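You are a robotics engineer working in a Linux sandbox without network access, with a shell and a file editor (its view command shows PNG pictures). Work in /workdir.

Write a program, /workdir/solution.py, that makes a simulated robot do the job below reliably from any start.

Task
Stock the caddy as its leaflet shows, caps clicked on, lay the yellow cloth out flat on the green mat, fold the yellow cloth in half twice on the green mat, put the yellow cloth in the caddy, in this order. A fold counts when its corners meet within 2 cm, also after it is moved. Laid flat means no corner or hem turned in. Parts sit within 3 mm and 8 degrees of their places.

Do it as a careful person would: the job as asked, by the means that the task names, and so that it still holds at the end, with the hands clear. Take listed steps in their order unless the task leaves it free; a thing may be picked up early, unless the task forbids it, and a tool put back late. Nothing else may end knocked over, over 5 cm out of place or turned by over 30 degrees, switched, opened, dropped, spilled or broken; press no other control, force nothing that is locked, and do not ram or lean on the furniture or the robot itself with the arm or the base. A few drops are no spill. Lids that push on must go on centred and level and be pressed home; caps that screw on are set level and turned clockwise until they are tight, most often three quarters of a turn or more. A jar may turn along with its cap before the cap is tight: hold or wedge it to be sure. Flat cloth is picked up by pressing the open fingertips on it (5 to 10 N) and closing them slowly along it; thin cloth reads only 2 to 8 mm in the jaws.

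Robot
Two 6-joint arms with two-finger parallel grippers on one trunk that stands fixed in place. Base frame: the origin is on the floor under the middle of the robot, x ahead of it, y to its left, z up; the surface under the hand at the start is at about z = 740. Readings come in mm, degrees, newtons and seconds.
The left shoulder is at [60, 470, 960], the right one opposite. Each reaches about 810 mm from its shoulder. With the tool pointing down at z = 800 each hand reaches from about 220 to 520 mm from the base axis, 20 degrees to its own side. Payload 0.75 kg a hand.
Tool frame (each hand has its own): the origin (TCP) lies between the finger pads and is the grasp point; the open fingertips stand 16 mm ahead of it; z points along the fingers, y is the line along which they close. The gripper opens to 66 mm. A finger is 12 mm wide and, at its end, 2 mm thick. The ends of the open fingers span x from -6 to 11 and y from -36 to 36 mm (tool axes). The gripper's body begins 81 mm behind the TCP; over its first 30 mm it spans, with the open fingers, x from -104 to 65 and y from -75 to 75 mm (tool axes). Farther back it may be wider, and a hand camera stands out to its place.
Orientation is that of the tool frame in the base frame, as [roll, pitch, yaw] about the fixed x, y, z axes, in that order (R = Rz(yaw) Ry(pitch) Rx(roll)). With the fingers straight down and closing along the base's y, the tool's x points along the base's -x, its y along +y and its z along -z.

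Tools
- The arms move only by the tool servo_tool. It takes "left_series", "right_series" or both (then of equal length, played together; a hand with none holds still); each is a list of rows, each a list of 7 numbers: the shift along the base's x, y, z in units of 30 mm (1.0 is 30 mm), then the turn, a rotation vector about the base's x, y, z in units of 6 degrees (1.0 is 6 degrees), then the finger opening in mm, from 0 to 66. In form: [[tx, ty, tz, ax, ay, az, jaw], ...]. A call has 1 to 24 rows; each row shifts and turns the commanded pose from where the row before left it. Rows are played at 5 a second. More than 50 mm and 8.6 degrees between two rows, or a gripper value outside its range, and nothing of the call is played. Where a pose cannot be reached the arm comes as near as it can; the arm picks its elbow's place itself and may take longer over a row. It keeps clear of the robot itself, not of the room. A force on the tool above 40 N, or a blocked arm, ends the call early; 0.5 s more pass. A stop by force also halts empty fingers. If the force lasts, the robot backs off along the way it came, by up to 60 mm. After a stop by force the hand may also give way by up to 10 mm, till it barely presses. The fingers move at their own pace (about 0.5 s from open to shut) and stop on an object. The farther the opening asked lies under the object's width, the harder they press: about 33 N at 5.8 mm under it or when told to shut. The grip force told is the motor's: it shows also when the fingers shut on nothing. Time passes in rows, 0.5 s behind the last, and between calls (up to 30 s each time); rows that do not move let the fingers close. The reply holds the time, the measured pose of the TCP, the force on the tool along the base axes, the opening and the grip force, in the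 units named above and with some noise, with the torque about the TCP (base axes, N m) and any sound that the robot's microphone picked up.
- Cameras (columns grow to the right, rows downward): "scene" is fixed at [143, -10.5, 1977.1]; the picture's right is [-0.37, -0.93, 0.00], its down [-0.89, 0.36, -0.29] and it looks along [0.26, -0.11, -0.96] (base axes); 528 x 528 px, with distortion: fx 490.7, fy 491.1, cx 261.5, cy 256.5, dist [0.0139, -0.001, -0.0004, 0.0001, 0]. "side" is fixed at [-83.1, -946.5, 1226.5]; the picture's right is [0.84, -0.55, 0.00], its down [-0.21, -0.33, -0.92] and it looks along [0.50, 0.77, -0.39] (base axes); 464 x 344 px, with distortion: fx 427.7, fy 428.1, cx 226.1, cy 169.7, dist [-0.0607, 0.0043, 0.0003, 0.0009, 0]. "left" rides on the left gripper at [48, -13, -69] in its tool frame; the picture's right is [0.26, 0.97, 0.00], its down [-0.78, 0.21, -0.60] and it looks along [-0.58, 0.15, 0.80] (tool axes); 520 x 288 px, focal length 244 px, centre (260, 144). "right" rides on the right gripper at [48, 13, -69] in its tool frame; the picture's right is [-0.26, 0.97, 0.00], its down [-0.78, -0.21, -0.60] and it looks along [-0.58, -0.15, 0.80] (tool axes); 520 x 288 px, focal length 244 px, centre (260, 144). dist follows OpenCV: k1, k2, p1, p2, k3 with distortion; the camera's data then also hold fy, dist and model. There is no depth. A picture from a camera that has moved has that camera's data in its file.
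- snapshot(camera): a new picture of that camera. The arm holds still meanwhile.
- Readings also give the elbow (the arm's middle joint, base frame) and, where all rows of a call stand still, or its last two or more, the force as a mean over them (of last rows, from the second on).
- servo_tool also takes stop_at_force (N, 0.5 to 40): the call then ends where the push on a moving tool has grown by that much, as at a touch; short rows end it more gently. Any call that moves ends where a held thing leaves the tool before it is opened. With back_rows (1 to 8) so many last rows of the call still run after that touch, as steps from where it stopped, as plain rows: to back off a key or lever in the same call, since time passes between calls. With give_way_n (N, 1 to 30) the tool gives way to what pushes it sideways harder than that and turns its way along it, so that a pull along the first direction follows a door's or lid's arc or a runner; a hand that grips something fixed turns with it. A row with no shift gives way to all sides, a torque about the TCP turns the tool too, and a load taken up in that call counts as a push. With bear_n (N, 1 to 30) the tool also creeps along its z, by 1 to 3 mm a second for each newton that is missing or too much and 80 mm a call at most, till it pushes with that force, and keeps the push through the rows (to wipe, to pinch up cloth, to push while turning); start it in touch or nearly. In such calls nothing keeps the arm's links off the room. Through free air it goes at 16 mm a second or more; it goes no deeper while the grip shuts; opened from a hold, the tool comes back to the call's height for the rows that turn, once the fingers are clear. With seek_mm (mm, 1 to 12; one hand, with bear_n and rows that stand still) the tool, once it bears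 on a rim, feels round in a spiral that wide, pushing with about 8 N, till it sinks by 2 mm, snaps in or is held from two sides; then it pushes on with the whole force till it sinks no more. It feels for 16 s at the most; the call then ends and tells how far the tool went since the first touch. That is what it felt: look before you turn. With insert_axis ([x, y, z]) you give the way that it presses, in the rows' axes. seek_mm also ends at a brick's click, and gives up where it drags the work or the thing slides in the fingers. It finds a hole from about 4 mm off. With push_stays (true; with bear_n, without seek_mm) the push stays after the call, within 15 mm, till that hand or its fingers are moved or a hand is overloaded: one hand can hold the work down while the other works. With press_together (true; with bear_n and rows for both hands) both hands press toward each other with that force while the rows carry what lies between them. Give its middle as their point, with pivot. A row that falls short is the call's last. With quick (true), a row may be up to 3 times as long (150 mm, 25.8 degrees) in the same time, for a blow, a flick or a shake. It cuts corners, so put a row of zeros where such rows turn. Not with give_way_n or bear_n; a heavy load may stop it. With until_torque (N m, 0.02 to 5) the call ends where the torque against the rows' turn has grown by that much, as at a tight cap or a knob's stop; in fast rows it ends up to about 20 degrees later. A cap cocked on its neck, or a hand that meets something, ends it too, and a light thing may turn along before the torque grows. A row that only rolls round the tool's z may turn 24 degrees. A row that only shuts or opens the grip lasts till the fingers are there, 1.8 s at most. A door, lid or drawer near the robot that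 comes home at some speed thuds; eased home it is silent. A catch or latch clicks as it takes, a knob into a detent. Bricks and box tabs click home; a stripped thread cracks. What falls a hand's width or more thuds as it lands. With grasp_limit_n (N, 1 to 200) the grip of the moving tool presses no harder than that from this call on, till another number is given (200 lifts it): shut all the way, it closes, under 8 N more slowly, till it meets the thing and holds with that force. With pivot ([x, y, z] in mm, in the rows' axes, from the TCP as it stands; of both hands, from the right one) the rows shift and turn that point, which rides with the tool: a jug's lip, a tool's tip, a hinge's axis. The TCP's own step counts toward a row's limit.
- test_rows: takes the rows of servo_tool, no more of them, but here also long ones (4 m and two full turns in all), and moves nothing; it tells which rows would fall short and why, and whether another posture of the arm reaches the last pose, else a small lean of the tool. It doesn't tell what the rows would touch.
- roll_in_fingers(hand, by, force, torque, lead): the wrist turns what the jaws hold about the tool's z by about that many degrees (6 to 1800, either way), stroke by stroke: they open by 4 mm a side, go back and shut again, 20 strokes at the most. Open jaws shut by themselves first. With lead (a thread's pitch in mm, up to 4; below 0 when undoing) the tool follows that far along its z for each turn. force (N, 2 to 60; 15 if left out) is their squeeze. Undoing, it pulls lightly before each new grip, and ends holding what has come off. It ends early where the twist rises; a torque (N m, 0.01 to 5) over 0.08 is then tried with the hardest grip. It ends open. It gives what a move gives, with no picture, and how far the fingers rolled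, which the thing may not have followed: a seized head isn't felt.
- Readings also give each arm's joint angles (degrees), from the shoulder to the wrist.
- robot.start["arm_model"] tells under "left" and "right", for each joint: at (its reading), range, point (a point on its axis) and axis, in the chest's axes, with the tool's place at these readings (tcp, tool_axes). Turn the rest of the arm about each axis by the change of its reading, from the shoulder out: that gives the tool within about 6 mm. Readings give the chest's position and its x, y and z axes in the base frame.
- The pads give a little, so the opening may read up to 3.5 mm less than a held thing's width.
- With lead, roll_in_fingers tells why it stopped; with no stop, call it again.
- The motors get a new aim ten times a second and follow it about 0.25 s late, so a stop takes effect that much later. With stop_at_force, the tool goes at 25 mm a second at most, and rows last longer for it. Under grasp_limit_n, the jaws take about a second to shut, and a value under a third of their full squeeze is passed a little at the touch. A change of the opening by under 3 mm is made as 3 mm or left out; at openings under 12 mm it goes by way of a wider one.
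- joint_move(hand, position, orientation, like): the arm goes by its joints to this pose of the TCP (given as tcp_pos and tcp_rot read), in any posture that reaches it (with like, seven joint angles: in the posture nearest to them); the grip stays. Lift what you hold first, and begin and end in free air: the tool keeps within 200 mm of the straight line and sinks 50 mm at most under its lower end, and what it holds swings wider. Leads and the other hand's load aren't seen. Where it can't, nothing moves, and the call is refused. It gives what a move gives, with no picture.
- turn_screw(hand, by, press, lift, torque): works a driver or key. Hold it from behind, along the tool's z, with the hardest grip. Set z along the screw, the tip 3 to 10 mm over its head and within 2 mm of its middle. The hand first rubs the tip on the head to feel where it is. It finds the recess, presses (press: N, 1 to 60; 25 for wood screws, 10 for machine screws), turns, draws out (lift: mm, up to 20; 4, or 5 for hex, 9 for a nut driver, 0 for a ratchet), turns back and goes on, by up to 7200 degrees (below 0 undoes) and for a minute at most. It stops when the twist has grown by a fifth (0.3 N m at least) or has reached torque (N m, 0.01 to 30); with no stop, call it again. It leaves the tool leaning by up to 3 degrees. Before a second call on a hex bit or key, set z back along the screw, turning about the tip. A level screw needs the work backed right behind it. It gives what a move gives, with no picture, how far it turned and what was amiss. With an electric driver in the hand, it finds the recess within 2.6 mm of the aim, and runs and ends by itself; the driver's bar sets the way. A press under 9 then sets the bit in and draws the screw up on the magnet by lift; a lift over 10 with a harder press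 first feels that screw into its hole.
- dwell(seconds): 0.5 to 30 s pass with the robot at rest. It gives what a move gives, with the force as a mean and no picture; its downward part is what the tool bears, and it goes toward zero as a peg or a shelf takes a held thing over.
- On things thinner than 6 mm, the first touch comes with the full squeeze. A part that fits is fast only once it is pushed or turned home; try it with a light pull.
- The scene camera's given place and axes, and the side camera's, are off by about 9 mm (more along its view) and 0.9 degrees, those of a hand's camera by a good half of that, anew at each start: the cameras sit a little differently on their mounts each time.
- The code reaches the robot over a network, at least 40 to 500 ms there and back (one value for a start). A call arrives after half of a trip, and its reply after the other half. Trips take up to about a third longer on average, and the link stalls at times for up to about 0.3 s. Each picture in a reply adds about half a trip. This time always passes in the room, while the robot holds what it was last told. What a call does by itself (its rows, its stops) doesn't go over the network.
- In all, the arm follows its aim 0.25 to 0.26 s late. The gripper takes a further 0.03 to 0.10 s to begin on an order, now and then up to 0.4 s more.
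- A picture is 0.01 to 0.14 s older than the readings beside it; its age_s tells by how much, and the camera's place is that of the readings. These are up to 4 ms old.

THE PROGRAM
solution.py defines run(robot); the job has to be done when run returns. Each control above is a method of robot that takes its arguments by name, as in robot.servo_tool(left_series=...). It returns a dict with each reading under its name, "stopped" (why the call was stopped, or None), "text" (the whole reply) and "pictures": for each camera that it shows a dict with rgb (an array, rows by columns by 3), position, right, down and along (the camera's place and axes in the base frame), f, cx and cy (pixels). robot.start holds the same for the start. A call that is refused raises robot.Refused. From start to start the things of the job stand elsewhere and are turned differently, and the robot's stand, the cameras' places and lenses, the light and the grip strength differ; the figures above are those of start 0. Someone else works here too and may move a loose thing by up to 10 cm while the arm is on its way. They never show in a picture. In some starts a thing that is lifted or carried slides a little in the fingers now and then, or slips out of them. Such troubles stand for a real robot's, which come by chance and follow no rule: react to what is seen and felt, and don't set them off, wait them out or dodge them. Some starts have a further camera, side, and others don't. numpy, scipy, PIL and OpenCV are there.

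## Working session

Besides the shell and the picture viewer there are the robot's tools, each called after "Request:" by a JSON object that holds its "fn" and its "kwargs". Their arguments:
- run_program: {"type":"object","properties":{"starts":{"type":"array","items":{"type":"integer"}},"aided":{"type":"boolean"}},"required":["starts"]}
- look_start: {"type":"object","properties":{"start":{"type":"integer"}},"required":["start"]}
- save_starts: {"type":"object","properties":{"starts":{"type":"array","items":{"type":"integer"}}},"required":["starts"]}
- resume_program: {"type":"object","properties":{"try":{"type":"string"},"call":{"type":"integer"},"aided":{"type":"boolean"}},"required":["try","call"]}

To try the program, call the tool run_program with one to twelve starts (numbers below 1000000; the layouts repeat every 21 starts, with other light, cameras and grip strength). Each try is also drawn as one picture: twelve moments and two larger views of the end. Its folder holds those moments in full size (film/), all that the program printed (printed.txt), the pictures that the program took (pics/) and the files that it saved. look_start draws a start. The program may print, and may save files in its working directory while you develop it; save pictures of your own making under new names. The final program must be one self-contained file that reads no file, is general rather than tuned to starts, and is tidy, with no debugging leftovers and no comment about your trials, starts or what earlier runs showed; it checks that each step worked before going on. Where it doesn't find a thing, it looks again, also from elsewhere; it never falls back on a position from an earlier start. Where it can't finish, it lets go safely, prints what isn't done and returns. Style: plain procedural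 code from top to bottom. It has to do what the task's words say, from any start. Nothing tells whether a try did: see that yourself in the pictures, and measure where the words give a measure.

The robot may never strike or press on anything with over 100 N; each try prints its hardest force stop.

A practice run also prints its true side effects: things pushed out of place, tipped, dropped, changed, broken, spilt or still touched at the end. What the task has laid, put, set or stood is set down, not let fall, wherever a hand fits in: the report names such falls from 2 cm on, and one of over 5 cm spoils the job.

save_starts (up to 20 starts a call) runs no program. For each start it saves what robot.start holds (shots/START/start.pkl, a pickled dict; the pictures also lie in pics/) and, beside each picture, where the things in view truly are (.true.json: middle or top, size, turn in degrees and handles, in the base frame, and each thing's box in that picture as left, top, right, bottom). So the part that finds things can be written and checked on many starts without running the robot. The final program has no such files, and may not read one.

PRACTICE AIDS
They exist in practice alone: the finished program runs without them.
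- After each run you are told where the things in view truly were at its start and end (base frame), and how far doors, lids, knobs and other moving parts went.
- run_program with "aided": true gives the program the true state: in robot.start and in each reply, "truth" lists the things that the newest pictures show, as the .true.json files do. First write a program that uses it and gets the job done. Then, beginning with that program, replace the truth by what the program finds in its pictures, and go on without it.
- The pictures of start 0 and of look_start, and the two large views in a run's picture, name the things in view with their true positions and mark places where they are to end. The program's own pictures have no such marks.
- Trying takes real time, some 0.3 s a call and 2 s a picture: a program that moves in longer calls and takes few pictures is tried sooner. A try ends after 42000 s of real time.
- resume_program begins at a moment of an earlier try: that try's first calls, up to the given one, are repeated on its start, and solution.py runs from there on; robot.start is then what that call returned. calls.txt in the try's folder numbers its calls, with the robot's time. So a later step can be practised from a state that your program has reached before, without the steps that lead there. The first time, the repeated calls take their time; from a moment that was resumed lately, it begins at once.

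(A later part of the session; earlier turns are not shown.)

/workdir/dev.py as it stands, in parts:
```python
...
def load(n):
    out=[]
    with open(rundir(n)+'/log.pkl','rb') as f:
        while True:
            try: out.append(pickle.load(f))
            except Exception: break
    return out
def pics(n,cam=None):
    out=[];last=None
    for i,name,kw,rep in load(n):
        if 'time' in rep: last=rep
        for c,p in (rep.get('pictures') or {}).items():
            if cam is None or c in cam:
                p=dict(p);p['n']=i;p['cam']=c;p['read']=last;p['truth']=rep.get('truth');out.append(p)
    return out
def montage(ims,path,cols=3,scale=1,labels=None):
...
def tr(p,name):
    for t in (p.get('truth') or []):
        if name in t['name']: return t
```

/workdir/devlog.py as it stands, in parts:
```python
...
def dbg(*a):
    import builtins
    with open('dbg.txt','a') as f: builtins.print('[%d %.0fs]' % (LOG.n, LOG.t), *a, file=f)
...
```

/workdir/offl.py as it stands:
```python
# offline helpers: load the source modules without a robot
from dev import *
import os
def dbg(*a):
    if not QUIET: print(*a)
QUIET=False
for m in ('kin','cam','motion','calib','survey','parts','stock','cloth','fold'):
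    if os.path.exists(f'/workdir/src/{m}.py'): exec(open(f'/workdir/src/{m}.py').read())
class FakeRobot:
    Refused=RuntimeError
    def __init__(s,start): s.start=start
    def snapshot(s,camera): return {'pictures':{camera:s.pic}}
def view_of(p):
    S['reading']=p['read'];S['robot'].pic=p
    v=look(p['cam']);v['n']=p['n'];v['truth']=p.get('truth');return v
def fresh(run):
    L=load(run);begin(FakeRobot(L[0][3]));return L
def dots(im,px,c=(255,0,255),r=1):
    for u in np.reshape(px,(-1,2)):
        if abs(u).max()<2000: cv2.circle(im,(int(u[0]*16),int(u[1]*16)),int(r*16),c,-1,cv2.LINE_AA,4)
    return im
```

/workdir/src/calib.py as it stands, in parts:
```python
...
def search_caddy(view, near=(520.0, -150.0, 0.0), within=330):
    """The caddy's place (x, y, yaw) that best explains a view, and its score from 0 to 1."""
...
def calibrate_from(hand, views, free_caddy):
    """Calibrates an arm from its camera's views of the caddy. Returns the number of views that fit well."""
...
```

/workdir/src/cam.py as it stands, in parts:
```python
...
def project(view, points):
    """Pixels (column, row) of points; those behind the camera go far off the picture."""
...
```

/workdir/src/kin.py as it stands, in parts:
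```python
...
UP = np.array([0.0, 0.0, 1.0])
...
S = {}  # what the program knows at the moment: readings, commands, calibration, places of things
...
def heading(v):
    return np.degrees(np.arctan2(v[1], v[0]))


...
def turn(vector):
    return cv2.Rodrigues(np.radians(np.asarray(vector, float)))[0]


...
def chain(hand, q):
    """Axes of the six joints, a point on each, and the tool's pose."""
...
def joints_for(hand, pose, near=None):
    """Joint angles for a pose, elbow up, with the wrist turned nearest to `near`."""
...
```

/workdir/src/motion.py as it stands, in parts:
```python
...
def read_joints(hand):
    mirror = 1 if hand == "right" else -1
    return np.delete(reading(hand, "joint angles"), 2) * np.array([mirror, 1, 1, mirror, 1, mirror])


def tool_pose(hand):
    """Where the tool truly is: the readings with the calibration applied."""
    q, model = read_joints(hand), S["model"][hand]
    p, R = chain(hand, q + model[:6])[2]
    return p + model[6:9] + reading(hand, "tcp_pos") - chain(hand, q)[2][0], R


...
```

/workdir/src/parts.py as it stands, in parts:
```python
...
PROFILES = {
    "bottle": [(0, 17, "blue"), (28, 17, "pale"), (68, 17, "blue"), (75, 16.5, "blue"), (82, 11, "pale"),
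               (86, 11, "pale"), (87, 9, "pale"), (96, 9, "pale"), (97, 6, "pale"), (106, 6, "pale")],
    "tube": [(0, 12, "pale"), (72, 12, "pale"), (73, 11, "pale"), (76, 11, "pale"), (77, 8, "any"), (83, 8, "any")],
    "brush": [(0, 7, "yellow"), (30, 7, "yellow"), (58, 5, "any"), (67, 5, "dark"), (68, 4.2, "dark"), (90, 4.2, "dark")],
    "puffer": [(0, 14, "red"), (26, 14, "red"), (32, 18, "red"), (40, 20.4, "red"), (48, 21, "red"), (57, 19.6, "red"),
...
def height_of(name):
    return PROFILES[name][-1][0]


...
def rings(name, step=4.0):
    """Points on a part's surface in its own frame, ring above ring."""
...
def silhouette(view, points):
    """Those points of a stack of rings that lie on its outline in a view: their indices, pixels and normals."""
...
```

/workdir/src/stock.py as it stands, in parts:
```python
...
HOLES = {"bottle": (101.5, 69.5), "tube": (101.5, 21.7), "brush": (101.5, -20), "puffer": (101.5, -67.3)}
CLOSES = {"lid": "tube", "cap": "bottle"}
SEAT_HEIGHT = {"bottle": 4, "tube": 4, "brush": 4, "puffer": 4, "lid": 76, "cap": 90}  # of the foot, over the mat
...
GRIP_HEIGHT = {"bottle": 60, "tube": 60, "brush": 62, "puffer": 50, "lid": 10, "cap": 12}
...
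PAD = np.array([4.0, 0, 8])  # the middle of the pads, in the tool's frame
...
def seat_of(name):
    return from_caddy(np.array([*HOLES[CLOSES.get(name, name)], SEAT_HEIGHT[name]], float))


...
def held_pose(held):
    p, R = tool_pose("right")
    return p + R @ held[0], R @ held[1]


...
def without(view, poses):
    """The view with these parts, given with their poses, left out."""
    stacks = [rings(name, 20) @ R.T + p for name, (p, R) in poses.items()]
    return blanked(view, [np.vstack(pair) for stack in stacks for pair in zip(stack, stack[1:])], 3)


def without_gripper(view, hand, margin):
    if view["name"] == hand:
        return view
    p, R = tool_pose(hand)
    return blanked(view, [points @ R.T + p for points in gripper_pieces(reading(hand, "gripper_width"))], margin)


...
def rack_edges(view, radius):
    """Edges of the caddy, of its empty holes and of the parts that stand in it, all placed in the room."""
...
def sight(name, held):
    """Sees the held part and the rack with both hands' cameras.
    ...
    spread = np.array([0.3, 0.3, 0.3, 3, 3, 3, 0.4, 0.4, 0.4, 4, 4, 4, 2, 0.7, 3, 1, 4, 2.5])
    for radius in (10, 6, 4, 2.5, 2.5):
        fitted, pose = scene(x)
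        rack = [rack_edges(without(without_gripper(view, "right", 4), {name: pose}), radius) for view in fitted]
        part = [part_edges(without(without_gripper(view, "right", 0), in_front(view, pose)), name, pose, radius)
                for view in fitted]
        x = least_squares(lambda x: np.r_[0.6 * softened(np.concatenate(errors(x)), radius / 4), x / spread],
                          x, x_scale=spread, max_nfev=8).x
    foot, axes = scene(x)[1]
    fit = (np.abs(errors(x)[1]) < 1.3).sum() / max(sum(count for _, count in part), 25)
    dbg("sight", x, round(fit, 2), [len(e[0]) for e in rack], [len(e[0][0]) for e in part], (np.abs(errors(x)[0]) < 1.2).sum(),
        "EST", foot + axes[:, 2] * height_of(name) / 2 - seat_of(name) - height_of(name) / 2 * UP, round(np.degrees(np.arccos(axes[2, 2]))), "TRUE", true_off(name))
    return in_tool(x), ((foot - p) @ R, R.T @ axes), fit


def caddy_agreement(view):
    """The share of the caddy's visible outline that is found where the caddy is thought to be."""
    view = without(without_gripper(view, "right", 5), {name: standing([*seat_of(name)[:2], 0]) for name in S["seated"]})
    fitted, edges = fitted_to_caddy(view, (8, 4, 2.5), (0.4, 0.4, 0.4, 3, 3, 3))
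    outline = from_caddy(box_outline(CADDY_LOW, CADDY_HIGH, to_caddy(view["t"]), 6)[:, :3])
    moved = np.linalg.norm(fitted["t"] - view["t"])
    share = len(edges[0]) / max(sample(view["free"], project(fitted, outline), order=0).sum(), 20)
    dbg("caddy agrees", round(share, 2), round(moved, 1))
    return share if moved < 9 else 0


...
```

```bash
cd /workdir; cat > sh.py <<'E'
import sys,re
# compact view of a dbg.txt: sh.py run start [from call] [to call]
f=open(f'/workdir/runs/{sys.argv[1]}_start{sys.argv[2]}/dbg.txt').read();a=int(sys.argv[3]) if len(sys.argv)>3 else 0;b=int(sys.argv[4]) if len(sys.argv)>4 else 1e9
f=re.sub(r'\n(?!\[\d+ \d+s\])',' ',f);out='';last=None
for l in f.split('\n'):
    m=re.match(r'\[(\d+) (\d+)s\] (.*)',l)
    if not m or not a<=int(m[1])<=b: continue
    t=re.sub(r'\s+',' ',m[3].replace('array','').replace('[ ','[')).strip()
    if t.startswith(('calib','seen','plans','first','off','width','caddy agrees')): continue
    if t.startswith('at '):
        g=re.match(r'at (\[.*?\]) \[.*, (.*?)\] ?(.*)',t)
        if g[1]!=last: out+=f' {g[1]}{float(g[2]):.0f}{g[3]}'
        last=g[1];continue
    t=re.sub(r'^sight \[.*?\] ','sight ',t);t=re.sub(r'second.*\] [0-9.]* (\d+ [-0-9]+ [-0-9.]+)$',r'plan \1',t)
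    out+=f'\n{m[1]} {t[:200]}'
print(out)
E
python3 sh.py 010 5; python3 sh.py 010 9 150
```

```text
38 plan 20 63 30
50 sight 0.8 [62, 301] [147, 72] 361 EST [-10.2 -5.8 34.1] 2 TRUE (([-9.5, -5.5]), 34.0, 1)
55 sight 0.79 [60, 289] [145, 67] 347 EST [-6.5 -9.9 34.6] 0 TRUE (([-5.5, -8.5]), 34.0, 1) [-6. -3.6 28.1]-1 [-3.5 0.7 23.7]-0 [0.9 -0.2 17.8]0 [2.6 0.1 11. ]2 [-0.6 -0.7 0.3]8 [-0.2 -1.2 0.1]13
66 DONE bottle (([-0.5, 0.5]), 0.0, 0)
73 plan 14 -9 45
85 sight 0.78 [71, 368] [99, 48] 433 EST [-7.3 -6.1 33.4] 3 TRUE (([-6.5, -4.7]), 33.5, 2) [-5.2 -2.7 26.6]-0 [0. 0.1 26.5]1 [-1.3 0.9 21.3]4 [1.9 0.6 20.8]9
94 sight 0.8 [66, 376] [103, 49] 440 EST [-9.9 -9.6 36.2] 4 TRUE (([-8.5, -8.7]), 36.5, 5) [-7.3 -2.8 21.7]-2 [-3. 1.5 28.2]0 [1.8 1. 18.8]0 [-0.8 -0.8 6.2]3 [0.6 -0.1 0.1]2 [0.8 0.2 -0.5]4
105 DONE tube (([0.5, 0.3]), -0.5, 0)
112 plan 20 91 88.08863240342727
124 sight 0.79 [59, 355] [88, 49] 403 EST [-10.2 -6. 33.1] 1 TRUE (([-11.5, -5. ]), 35.0, 0) [-6.6 -3.2 26.4]-0 [-3.3 1.6 23.7]1 [0.7 -1.5 17.1]-0 [0.8 -0.3 7.6]3 [0.3 -0.3 0.4]2 [0.3 -0.3 -1.6]5
135 DONE brush (([0.5, 1. ]), 0.0, 0)
142 plan 20 40 45
154 sight 0.65 [38, 381] [77, 48] 400 EST [-13.3 -4. 34.9] 2 TRUE (([-14.5, -3.7]), 36.0, 1)
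159 sight 0.71 [24, 386] [86, 49] 401 EST [-7.7 -8.2 35.3] 0 TRUE (([-9.5, -6.7]), 37.0, 0) [-3.1 -1.2 27.2]1 [-1.1 -2.2 26.5]2 [-1. 0.3 20.7]7 [1.5 1.4 20.5]10
168 sight 0.63 [25, 421] [91, 44] 430 EST [-5.1 -8.3 41.1] 3 TRUE (([-7.5, -4.7]), 43.0, 4) [-9. -0.9 25.7]3 [-3.3 0.7 23.9]3 [0.2 -0.3 20.2]6 [1.7 0.6 20.3]8
177 sight 0.71 [30, 411] [87, 47] 421 EST [-3.3 -6.7 41.6] 2 TRUE (([-6.5, -3.7]), 43.0, 3) [-10.7 -0.8 25.8]4 [-2.8 -0.2 25.3]3 [2.1 1.2 20.6]7 [3.4 1.5 20.5]9
186 sight 0.67 [29, 422] [85, 57] 433 EST [-6.9 -7.9 41. ] 5 TRUE (([-10.5, -4.7]), 42.0, 5) [-5.2 -1.4 26.3]4 [-2.9 -1.9 23.5]2 [1.4 0.3 21.2]6 [2.5 0.8 21.2]10

155 plan 20 67 45
167 sight 0.57 [50, 365] [79, 48] 398 EST [-8. -7.9 32.7] 1 TRUE (([-9.5, -6.7]), 33.0, 0) [-7.4 -1.6 27.3]1 [-2.1 -0.3 23.3]2 [0.6 0.1 20.1]5 [1.4 -0.6 15.6]3 [0.5 -0.3 10.9]5 [-0.8 -1. -0.2]5 [-0.5 -0.9 -0.4]11
179 DONE puffer (([0.5, -0.7]), 0.0, 0)
185 plan 14 117 60
197 sight 0.68 [182, 374] [32, 13] 489 EST [-4.8 -6.1 19.3] 2 TRUE (([-6.5, -7.7]), 23.0, 2) [-7.1 -1.3 9.7]-3 [-2.7 -0.5 14.2]-4 [-0.3 0.3 10.7]-1 [1.4 -0.2 8.7]4
206 sight 0.63 [176, 375] [31, 16] 494 EST [-5.9 -9. 29.2] 1 TRUE (([-7.5, -10.7]), 33.0, 4) [-4.9 -3. 16.8]-1 [-1.2 -0.2 14.2]2 [-1.6 1.7 7.2]1 [3. -0.6 6.9]9 [2.5 -0.8 6. ]11 [-1.8 -1.1 -5. ]18 [-5.6 -3.2 -15. ]16 [-6.2 -5.3 -16.3]23 [-6.2 -5.4 -16.9]26
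222 sight 0.16 [134, 346] [9, 3] 397 EST [-3. -9.4 30.5] 1 TRUE (([-4.5, -8.7]), 51.0, 35) [-6.7 -2.6 15.7]1 [-3. 0.1 12.3]1 [-1. -0.3 6.4]1 [0.9 1.3 6.4]3 [2.9 0.9 5.7]13 [-7.5 -6.5 -11.6]17 [-7.5 -6.7 -11.9]20 [-7.4 -6.4 -12.8]27 [-7.5 -5.7 -13.5]30
238 sight 0.2 [148, 329] [11, 3] 401 EST [-7.7 -9.9 27. ] 1 TRUE (([-9.5, -10.7]), 68.0, 45) [-6. -2. 15.5]-1 [-2. 0.2 13.2]1 [-1.3 1.9 5.6]1 [0.9 -1.3 3.7]1 [-2. 1.1 -3.7]2 [-9.1 1.1 -15.6]8 [-9.8 -1.4 -16.4]13 [-10.6 -0.9 -16.7]20 [-11.9 0.3 -17.9]26
253 sight 0.14 [145, 336] [6, 0] 415 EST [-5.9 -8.3 32.3] 1 TRUE (([-9.5, -11.7]), 72.0, 47) [-4.9 -2.1 16.8]1 [-4.9 -0.8 12.7]-1 [0.4 0.9 5.7]0 [-1.8 0.8 0.2]1 [-8.7 0.2 -13.1]3 [-10.5 0.6 -15.2]10 [-11. 0.7 -15.3]16 [-12.2 1.3 -15.4]21
```

```bash
cd /workdir; cat > t15.py <<'E'
from offl import *
import sys
def track(r,hand):
    L=fresh('runs/'+r);s=L[0][3];out=[]
    p=np.array(s[hand+'_tcp_pos']);R=Rotation.from_euler('xyz',s[hand+'_tcp_rot'],degrees=True).as_matrix()
    for n,name,kw,rep in L[1:]:
        if name not in('servo_tool','joint_move','dwell'): continue
        for row in kw.get(hand+'_series',[]):
            p=p+30*np.array(row[:3]);R=turn(6*np.array(row[3:6]))@R
        S['reading']=rep;q=read_joints(hand);ax,pt,(tp,tR)=chain(hand,q)
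        if name=='joint_move' and kw['hand']==hand: p=np.array(kw['position']);R=Rotation.from_euler('xyz',kw['orientation'],degrees=True).as_matrix()
        if rep['stopped'] and hand+'_series' in kw: p=np.array(rep[hand+'_tcp_pos']);R=tR
        qc=joints_for(hand,(p-(np.array(rep[hand+'_tcp_pos'])-tp),R),q)
        out.append((n,q,qc,len(kw.get(hand+'_series',[])),rep['time']))
    return out
if __name__=='__main__':
    T=track(sys.argv[1],'right');np.set_printoptions(precision=1,floatmode='fixed',sign=' ')
    for a,b in zip(T,T[1:]):
        if int(sys.argv[2])<=b[0]<=int(sys.argv[3]): print(b[0],b[3],'dcmd',(b[2]-a[2])[:5],'dq',(b[1]-a[1])[:5],'e',(b[1]-b[2])[:5])
E
python3 t15.py 010_start5 80 102; python3 t15.py 010_start5 155 173
```

```text
80 0 dcmd [ 0.0 -0.1  0.1  0.0 -0.0] dq [ 0.0  0.1 -0.2  0.1  0.1] e [-0.6 -0.3  0.9  1.0  0.4]
82 6 dcmd [ 2.1 11.7 -5.6 -1.7 -6.8] dq [ 2.1 11.4 -5.1 -1.1 -7.1] e [-0.6 -0.6  1.4  1.6  0.1]
83 1 dcmd [-0.0  0.0 -0.1 -0.0  0.1] dq [ 0.0  0.2 -0.4 -0.2  0.4] e [-0.5 -0.4  1.1  1.4  0.4]
86 1 dcmd [ 0.2  3.6 -6.0 -0.3  5.1] dq [ 0.1  3.8 -6.2 -0.3  5.2] e [-0.6 -0.2  0.8  1.5  0.6]
87 1 dcmd [ 0.3  0.5 -0.4 -0.2 -0.8] dq [ 0.4  0.2 -0.3 -0.4 -1.0] e [-0.5 -0.5  0.9  1.2  0.4]
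88 3 dcmd [-0.2  1.7 -1.4  0.8  1.3] dq [-0.3  1.3 -1.4  0.9  1.3] e [-0.6 -0.9  0.9  1.3  0.5]
89 1 dcmd [ 0.0  0.2  1.0  0.1 -1.0] dq [ 0.0  0.0  0.1  0.0 -0.8] e [-0.6 -1.1  0.0  1.2  0.6]
90 1 dcmd [ 0.0 -2.4 -1.8 -0.4  2.8] dq [ 0.0  0.1 -1.5 -0.3  3.1] e [-0.6  1.4  0.4  1.3  0.9]
91 4 dcmd [-0.3 -2.1  5.0 -0.6 -2.9] dq [-0.4 -4.0  6.0 -0.3 -3.3] e [-0.7 -0.5  1.4  1.5  0.5]
92 1 dcmd [-0.0 -0.0  0.0  0.0 -0.0] dq [ 0.0  0.0  0.0 -0.1 -0.1] e [-0.6 -0.5  1.3  1.4  0.4]
95 2 dcmd [ 0.5 -1.8  4.7  0.0 -7.1] dq [ 0.4 -0.4  4.1  0.0 -7.1] e [-0.7  0.9  0.7  1.4  0.4]
96 1 dcmd [ 0.3  1.4 -2.0  0.1  1.0] dq [ 0.4 -0.1 -1.2  0.0  0.9] e [-0.6 -0.6  1.5  1.3  0.3]
97 3 dcmd [-0.2  1.8 -1.0  0.1 -0.6] dq [-0.1  1.7 -1.2  0.3 -0.7] e [-0.5 -0.6  1.4  1.6  0.2]
98 2 dcmd [-0.1  0.7  1.8 -0.4 -1.5] dq [ 0.0  0.6  1.3 -0.5 -1.7] e [-0.4 -0.7  0.8  1.5 -0.0]
99 1 dcmd [-0.1  0.9 -1.7  0.9 -0.3] dq [-0.2  1.1 -0.9  0.8  0.1] e [-0.5 -0.5  1.6  1.4  0.4]
100 3 dcmd [ 0.0  0.5  0.6 -0.0  0.0] dq [ 0.0  0.1 -0.1  0.1  0.1] e [-0.6 -0.9  0.9  1.5  0.4]
101 3 dcmd [ 0.0 -0.5 -0.5  0.0 -0.1] dq [ 0.0  0.2 -0.4  0.0  0.4] e [-0.6 -0.1  1.0  1.5  0.9]
102 1 dcmd [-0.0  0.1 -0.1 -0.0  0.1] dq [ 0.0  0.0  0.0  0.0 -0.5] e [-0.5 -0.2  1.1  1.5  0.4]
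155 1 dcmd [-0.0 -1.3 -0.3 -0.1  1.0] dq [ 0.0  0.1 -0.9 -0.5  1.4] e [-0.5  0.8  0.8  1.4  1.2]
156 4 dcmd [-0.7  2.8 -2.7  0.2  2.2] dq [-0.5  1.4 -2.2  0.1  1.7] e [-0.4 -0.6  1.3  1.3  0.7]
157 1 dcmd [ 0.0 -0.1  0.2  0.0 -0.1] dq [ 0.0  0.1 -0.1  0.0  0.1] e [-0.4 -0.4  1.0  1.2  0.9]
160 2 dcmd [ 0.4  1.3 -0.5  1.3 -1.6] dq [ 0.4  1.5 -0.9  1.0 -1.1] e [-0.4 -0.2  0.6  0.9  1.4]
161 1 dcmd [ 0.3  0.4  0.3 -0.9 -0.1] dq [ 0.0  0.1  0.0  0.0 -0.6] e [-0.6 -0.5  0.3  1.9  1.0]
162 3 dcmd [ 0.2  1.6 -1.4 -0.2  0.8] dq [ 0.3  1.3 -1.4 -0.6  1.1] e [-0.6 -0.8  0.3  1.5  1.3]
163 1 dcmd [ 0.0  0.3  0.5  0.2 -0.9] dq [ 0.1  0.1 -0.1  0.3 -0.5] e [-0.5 -0.9 -0.3  1.6  1.7]
164 1 dcmd [-0.0 -2.9 -1.1 -0.7  2.8] dq [ 0.0 -0.2 -0.1 -1.0  1.8] e [-0.5  1.7  0.7  1.2  0.6]
165 4 dcmd [-1.0 -1.7  3.0  1.1 -1.7] dq [-1.0 -3.7  3.1  1.5 -1.4] e [-0.5 -0.3  0.8  1.6  0.9]
166 1 dcmd [-0.0  0.0  0.1  0.0 -0.1] dq [ 0.0  0.1 -0.1  0.0  0.0] e [-0.5 -0.2  0.6  1.6  1.0]
169 2 dcmd [-0.1  0.6  3.8  4.4 -4.9] dq [ 0.0  0.5  2.9  3.6 -4.3] e [-0.4 -0.2 -0.3  0.9  1.6]
170 1 dcmd [ 0.3  0.6 -1.6  0.3 -0.8] dq [ 0.2  0.5 -0.3  0.6 -1.0] e [-0.5 -0.3  1.0  1.2  1.4]
171 3 dcmd [ 0.0  1.4 -1.4 -0.9  0.6] dq [ 0.0  0.9 -1.0 -0.2 -0.1] e [-0.5 -0.9  1.4  2.0  0.7]
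172 1 dcmd [-0.1  0.3  0.6  0.5 -0.9] dq [ 0.0  0.2 -0.2  0.2 -0.1] e [-0.4 -1.0  0.6  1.7  1.4]
173 1 dcmd [ 0.1 -2.9 -1.0 -1.1  2.7] dq [ 0.1 -0.5 -0.6 -1.3  1.9] e [-0.4  1.4  1.1  1.4  0.6]
```

```bash
cd /workdir; grep -A1 "sight" runs/010_start5/dbg.txt | grep -o "sight \[.*\] [01]\.[0-9]* " | cut -c1-110; cat > t16.py <<'E'
# offline replay of calibration and of the sightings of a stocking run
from offl import *
import offl,pickle,sys,os
NAMES=dict(bottle='blue spray bottle',tube='swab tube',brush='yellow dusting brush',puffer='red air puffer',cap='orange spray cap',lid='green swab lid')
def calibrated_run(r):
    L=fresh('runs/'+r);f=f'/tmp/cal_{r}.pkl'
    if os.path.exists(f): S.update(pickle.load(open(f,'rb')));return L
    P=[p for p in pics('runs/'+r,['right']) if p['n']>0];R=[view_of(p) for p in P[:6]];S['caddy']=search_caddy(R[0])[0];calibrate_from('right',R,1)
    P=[p for p in pics('runs/'+r,['left']) if p['n']>0];calibrate_from('left',[view_of(p) for p in P[:4]],0)
    pickle.dump({k:S[k] for k in('caddy','model','gain','fingers')},open(f,'wb'));return L
def sightings(r):
    calibrated_run(r);P={p['n']:p for p in pics('runs/'+r)};out=[]
    done=[]
    for l in open(f'runs/{r}/dbg.txt'):
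        w=l.split()
        if len(w)>3 and w[2]=='DONE': done.append(w[3])
        if len(w)>2 and w[2]=='sight': n=int(w[0][1:]);out.append((list(PROFILES)[len(done)],list(done),P[n-1],P[n]))
    return out
def true_off_of(p,name):
    t,c=tr(p,NAMES[name]),tr(p,'white cleaning')
    if t and c: return np.r_[(np.array(t['centre'])-c['centre'])[:2]-HOLES[CLOSES.get(name,name)],t['centre'][2]-height_of(name)/2-740-SEAT_HEIGHT[name]],t.get('tilt')
def run_sight(name,seated,pr,pl,held=None):
    S['seated']=seated;vs={'right':view_of(pr),'left':view_of(pl)}
    offl.look=lambda h:vs[h];offl.still=lambda *a,**k:None;offl.true_off=lambda n:None
    p,R=tool_pose('right');az=heading(-R[:,0])
    if held is None:
        foot=p+R@PAD-GRIP_HEIGHT[name]*UP;held=((foot-p)@R,R.T@turn([0,0,S['caddy'][2] if name=='brush' else az]))
    res=sight(name,held);offl.look=look
    return res,vs
if __name__=='__main__':
    offl.QUIET=True;ims=[];last=None
    for r in sys.argv[1].split(','):
      for name,seated,pr,pl in sightings('010_start'+r):
        if name not in sys.argv[2]: continue
        (held,steer,fit),vs=run_sight(name,seated,pr,pl,held if last==(r,name) else None);last=(r,name)
        pose=held_pose(steer);est=pose[0]+(pose[1][:,2]-UP)*height_of(name)/2-seat_of(name);t=true_off_of(pl,name)
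        print(r,pl['n'],name,'err',(est-t[0]).round(1),'tilt',round(np.degrees(np.arccos(pose[1][2,2]))),t[1],round(fit,2),'arm',(held_pose(steer)[0]-held_pose(held)[0]).round(1))
        if len(ims)<6 and 'FIT' in S:
            for v in S['FIT']:
                im=v['rgb'].copy();w=without(without_gripper(v,'right',4),{name:pose});im=(im*(.65+.5*w['free'][...,None])).clip(0,255).astype(np.uint8)
                c=project(v,pose[0]+20*UP);z=2 if v['name']=='right' else 4
                M=np.array([[-z,0,390+z*c[0]],[0,-z,(330 if z==2 else 260)+z*c[1]]],float);im=cv2.warpAffine(im,M,(780,500),flags=cv2.INTER_CUBIC)
                f=lambda px:px@M[:,:2].T+M[:,2]
                e=rack_edges(w,2.5);dots(im,f(project(v,e[0])),r=1.2);dots(im,f(silhouette(v,rings(name)@pose[1].T+pose[0])[1]),(0,255,255),1);ims.append(im)
    if ims: montage(ims[:4],'v/a.jpg',2,1)
E
sed -i 's/^    foot, axes = scene(x)\[1\]$/    S["FIT"], (foot, axes) = scene(x)/' src/stock.py; python3 t16.py 5,2 puffer
```

```text
sight [ 0.1  0.   0.2  2.7  1.7 -0.8 -0.2 -0.1 -0.1  0.3 -1.4  0.5 -0.4  0.1  1.5  0.5 -1.7  0.5] 0.8 
sight [ 0.1  0.   0.1  2.7  1.6 -1.2 -0.2 -0.  -0.   0.2 -1.1  0.4 -0.1 -0.3 -0.1  0.   0.1  0.1] 0.79 
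sight [ 0.   0.1  0.1  3.1  1.5  1.1 -0.  -0.1  0.   0.6  0.3 -0.2 -0.   0.   1.2  1.1 -2.7  0.1] 0.78 
sight [ 0.1  0.   0.   3.   1.5  1.4 -0.  -0.1  0.   0.5 -0.1 -0.2 -0.2  0.7 -0.6 -2.   3.2  0.2] 0.8 
sight [-0.1  0.1  0.1  2.3  1.9  1.1  0.  -0.1 -0.   0.9  0.4 -0.6  1.6 -1.4  1.7  0.3 -0.3 -2.5] 0.79 
sight [-0.1  0.   0.1  3.4  1.7 -0.6  0.  -0.   0.  -0.1  0.3 -0.4  0.3 -0.2  2.8  0.6 -1.  -0.6] 0.65 
sight [-0.1  0.   0.1  2.1  2.  -1.8  0.  -0.1  0.   0.1  0.5 -0.4 -0.9 -0.3  0.5 -0.   0.5 -0.4] 0.71 
sight [ 0.  -0.1  0.1  0.2  0.8 -2.   0.  -0.1  0.1  0.3  0.4 -0.4 -1.2 -0.  -0.3 -0.4  3.5 -0.4] 0.63 
sight [-0.  -0.1  0.2  0.2  1.1 -3.   0.  -0.1  0.   0.3  0.4 -0.3 -0.6 -0.1  0.9 -0.1  2.9 -0. ] 0.71 
sight [-0.  -0.1  0.1 -0.4  1.9 -4.  -0.  -0.1  0.   0.4  0.1 -0.3 -0.9  0.4  0.7 -0.3  5.2 -0.4] 0.67 
5 154 puffer err [ 1.2 -0.1 -1.3] tilt 2 1 0.66 arm [-1.2  3.4  2.2]
5 159 puffer err [ 1.3 -0.6 -1.2] tilt 0 0 0.68 arm [-1.4  2.7  3.3]
5 168 puffer err [ 1.9 -3.1 -1.2] tilt 3 4 0.66 arm [-1.1  0.3  2.5]
5 177 puffer err [ 3.  -2.7 -1.1] tilt 2 3 0.71 arm [-1.7 -0.7  2.5]
5 186 puffer err [ 3.4 -2.9 -0.8] tilt 5 5 0.7 arm [-1.7 -1.5  2.8]
2 165 puffer err [ 1.3 -0.9  0.3] tilt 1 0 0.58 arm [1.3 2.6 3.6]
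2 174 puffer err [ 2.  -0.7 -2.1] tilt 5 5 0.48 arm [1.9 2.7 1.9]
2 183 puffer err [ 2.9  0.3 -2.2] tilt 4 5 0.42 arm [2.  2.4 1.6]
2 192 puffer err [ 3.2  0.9 -4.3] tilt 1 4 0.39 arm [2.3 2.5 0.2]
```

View /workdir/v/a.jpg

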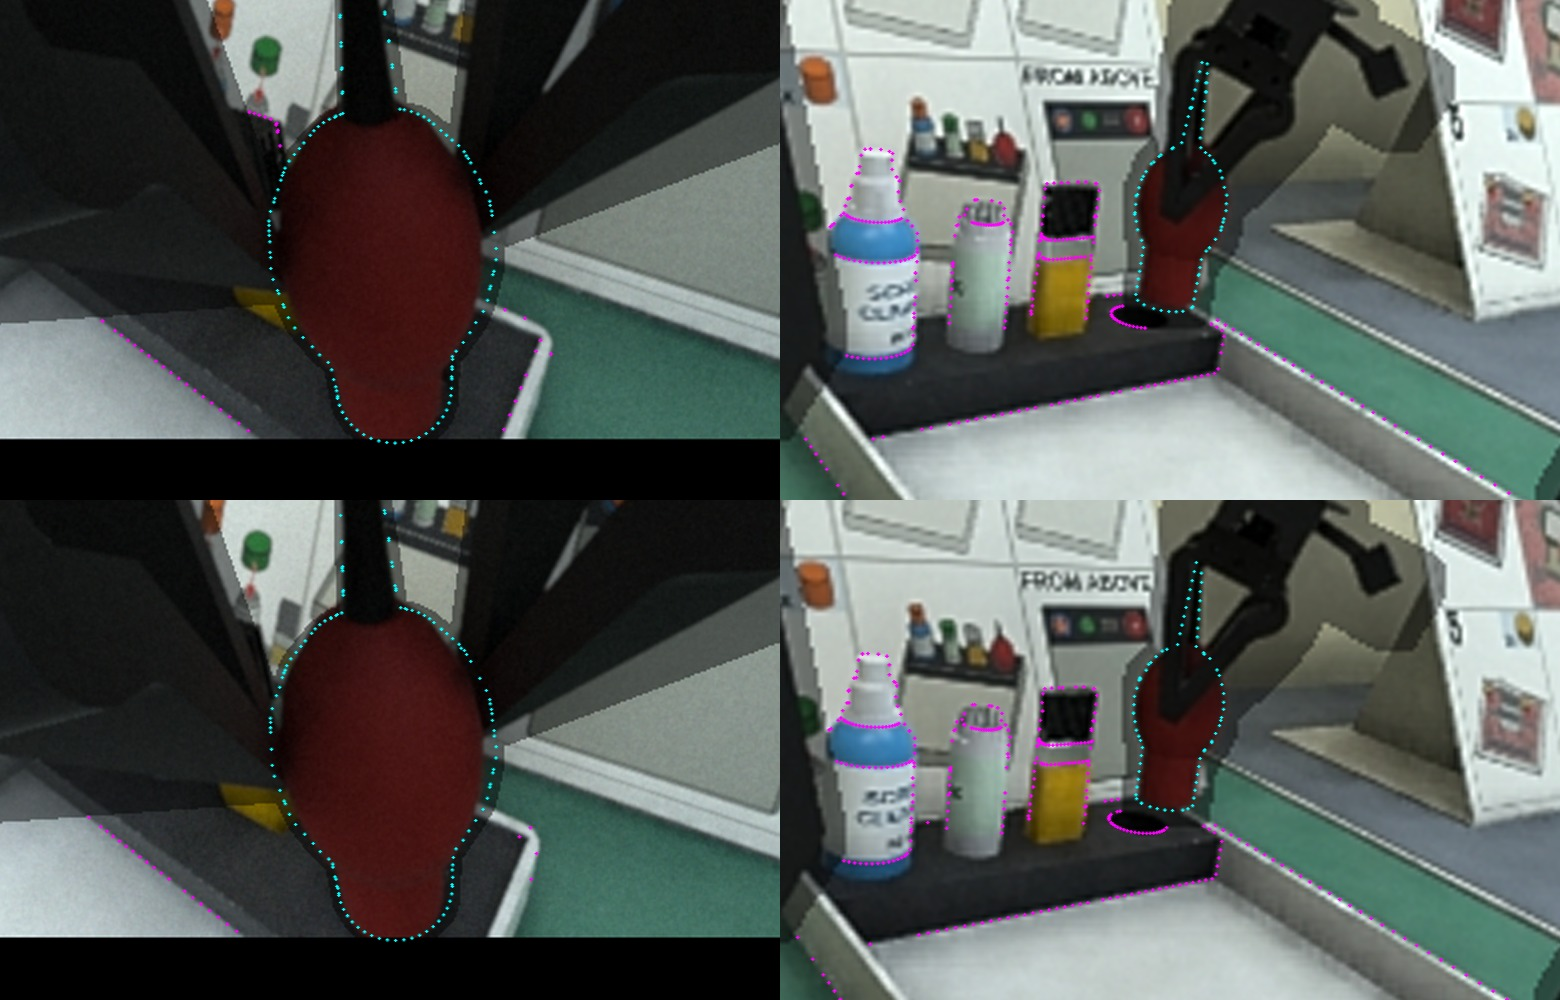

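```bash
cd /workdir; python3 t16.py 9,14,13 lid,cap | cut -c1-100; for s in 13 14 19 2; do echo "== $s"; python3 sh.py 010 $s | grep "sight\|DONE" | awk '/sight/{n++; if ($0 ~ /\) \[/) m++} /DONE/{printf "%s %d/%d; ", $3, m, n; n=0; m=0} END{print n}'; done; python3 sh.py 010 13 180 | cut -c1-420
```

```text
9 197 lid err [ 1.2  1.3 -3.1] tilt 3 2 0.63 arm [ 1.1  2.4 -0.5]
9 206 lid err [ 1.2  1.3 -3.2] tilt 1 4 0.6 arm [ 1.2  2.4 -0.6]
9 222 lid err [  1.1  -1.1 -20.2] tilt 1 35 0.17 arm [ 3.8  2.  -0.3]
9 238 lid err [  1.8   0.5 -41.1] tilt 1 45 0.23 arm [ 3.9  1.8 -1.7]
9 253 lid err [  3.4   3.1 -39.3] tilt 2 47 0.12 arm [ 4.2  1.8 -1.2]
14 169 lid err [ 0.7  0.7 -2.6] tilt 3 0 0.74 arm [0.4 1.1 0.4]
14 178 lid err [ 1.4  0.4 -3.7] tilt 1 3 0.7 arm [0.7 1.1 0.4]
14 209 cap err [-0.5 -0.1 -0.3] tilt 1 0 0.93 arm [ 0.2 -0.1  3. ]
14 218 cap err [ 0.   0.1 -0.5] tilt 0 1 0.94 arm [0.1 0.1 3. ]
13 170 lid err [-0.3  0.2 -1.3] tilt 3 1 0.75 arm [-1.5  0.3  0.4]
13 179 lid err [ 0.2  0.7 -2.1] tilt 1 3 0.73 arm [-1.5  0.3  0.8]
13 211 cap err [-0.3 -1.  -1.1] tilt 1 1 0.85 arm [-1.6 -1.1  2. ]
13 220 cap err [-0.2 -0.7 -1.4] tilt 1 1 0.88 arm [-1.3 -1.2  2.6]
13 229 cap err [ 0.9 -1.  -1.5] tilt 1 1 0.88 arm [-1.2 -1.1  2.5]
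13 238 cap err [ 0.3 -0.9 -1.5] tilt 1 1 0.94 arm [-1.  -1.3  2.3]
13 247 cap err [-0.1 -0.4 -0.9] tilt 1 2 0.83 arm [-1.2 -1.3  2.5]
== 13
bottle 1/1; tube 1/1; brush 1/1; puffer 1/1; lid 2/2; 5
== 14
bottle 1/1; tube 1/1; brush 1/1; puffer 1/1; lid 2/2; cap 2/2; 0
== 19
bottle 1/1; tube 1/1; brush 2/2; puffer 2/2; lid 3/3; cap 1/1; 0
== 2
bottle 1/2; tube 1/2; brush 2/3; puffer 4/4; lid 1/2; cap 1/2; 0
 [-6.2 -0.5 14.8]4 [-4.4 -2.4 10.9]3 [2. 0.8 9.7]1 [1.4 1.7 5.8]2 [-1.4 0.9 0.1]2 [-2.8 -0.4 -1.1]13 [-3.5 -0.7 -1.5]17 [-4. -1.9 -2.8]22snap
192 DONE lid (([0.5, 0.3]), 0.0, 0)
199 plan 20 -39 30
211 sight 0.87 [144, 327] [38, 12] 409 EST [-5.8 -10.5 28.9] 1 TRUE (([-5.5, -9.5]), 30.0, 1) [-5.7 -0.6 25.6]-1 [-3.1 -0.2 21.3]-1 [0.7 -0.9 19. ]3 [3.6 -0.4 19. ]11
220 sight 0.88 [164, 336] [38, 11] 425 EST [-6.8 -10.1 35.6] 1 TRUE (([-6.5, -9.5]), 37.0, 1) [-4.6 -2.3 24.7]-1 [-3.4 -0.2 21.5]-0 [2.5 1. 19.9]4 [4.1 0.8 19.7]11
229 sight 0.88 [148, 343] [37, 11] 424 EST [-5.7 -10.5 35.6] 1 TRUE (([-6.5, -9.5]), 37.0, 1) [-6.5 -2.2 25.5]-0 [-3.7 1.8 21.5]-0 [1.2 0.5 19.5]3 [3.9 0. 19.1]12
238 sight 0.92 [134, 324] [36, 10] 400 EST [-4.3 -10.3 39.6] 1 TRUE (([-4.5, -9.5]), 41.0, 1) [-4.4 -2.4 24.6]0 [-3.4 -1. 22.1]2 [0.1 0.3 19.6]3 [3. 0.3 19.3]12
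247 sight 0.83 [184, 332] [36, 13] 430 EST [-6.6 -9.8 29.1] 0 TRUE (([-6.5, -9.5]), 30.0, 2) [-5.8 -2.5 25.3]-1 [-3.3 0. 21.4]1 [0.9 0.2 19.3]2 [3.4 0.3 19.1]8
```

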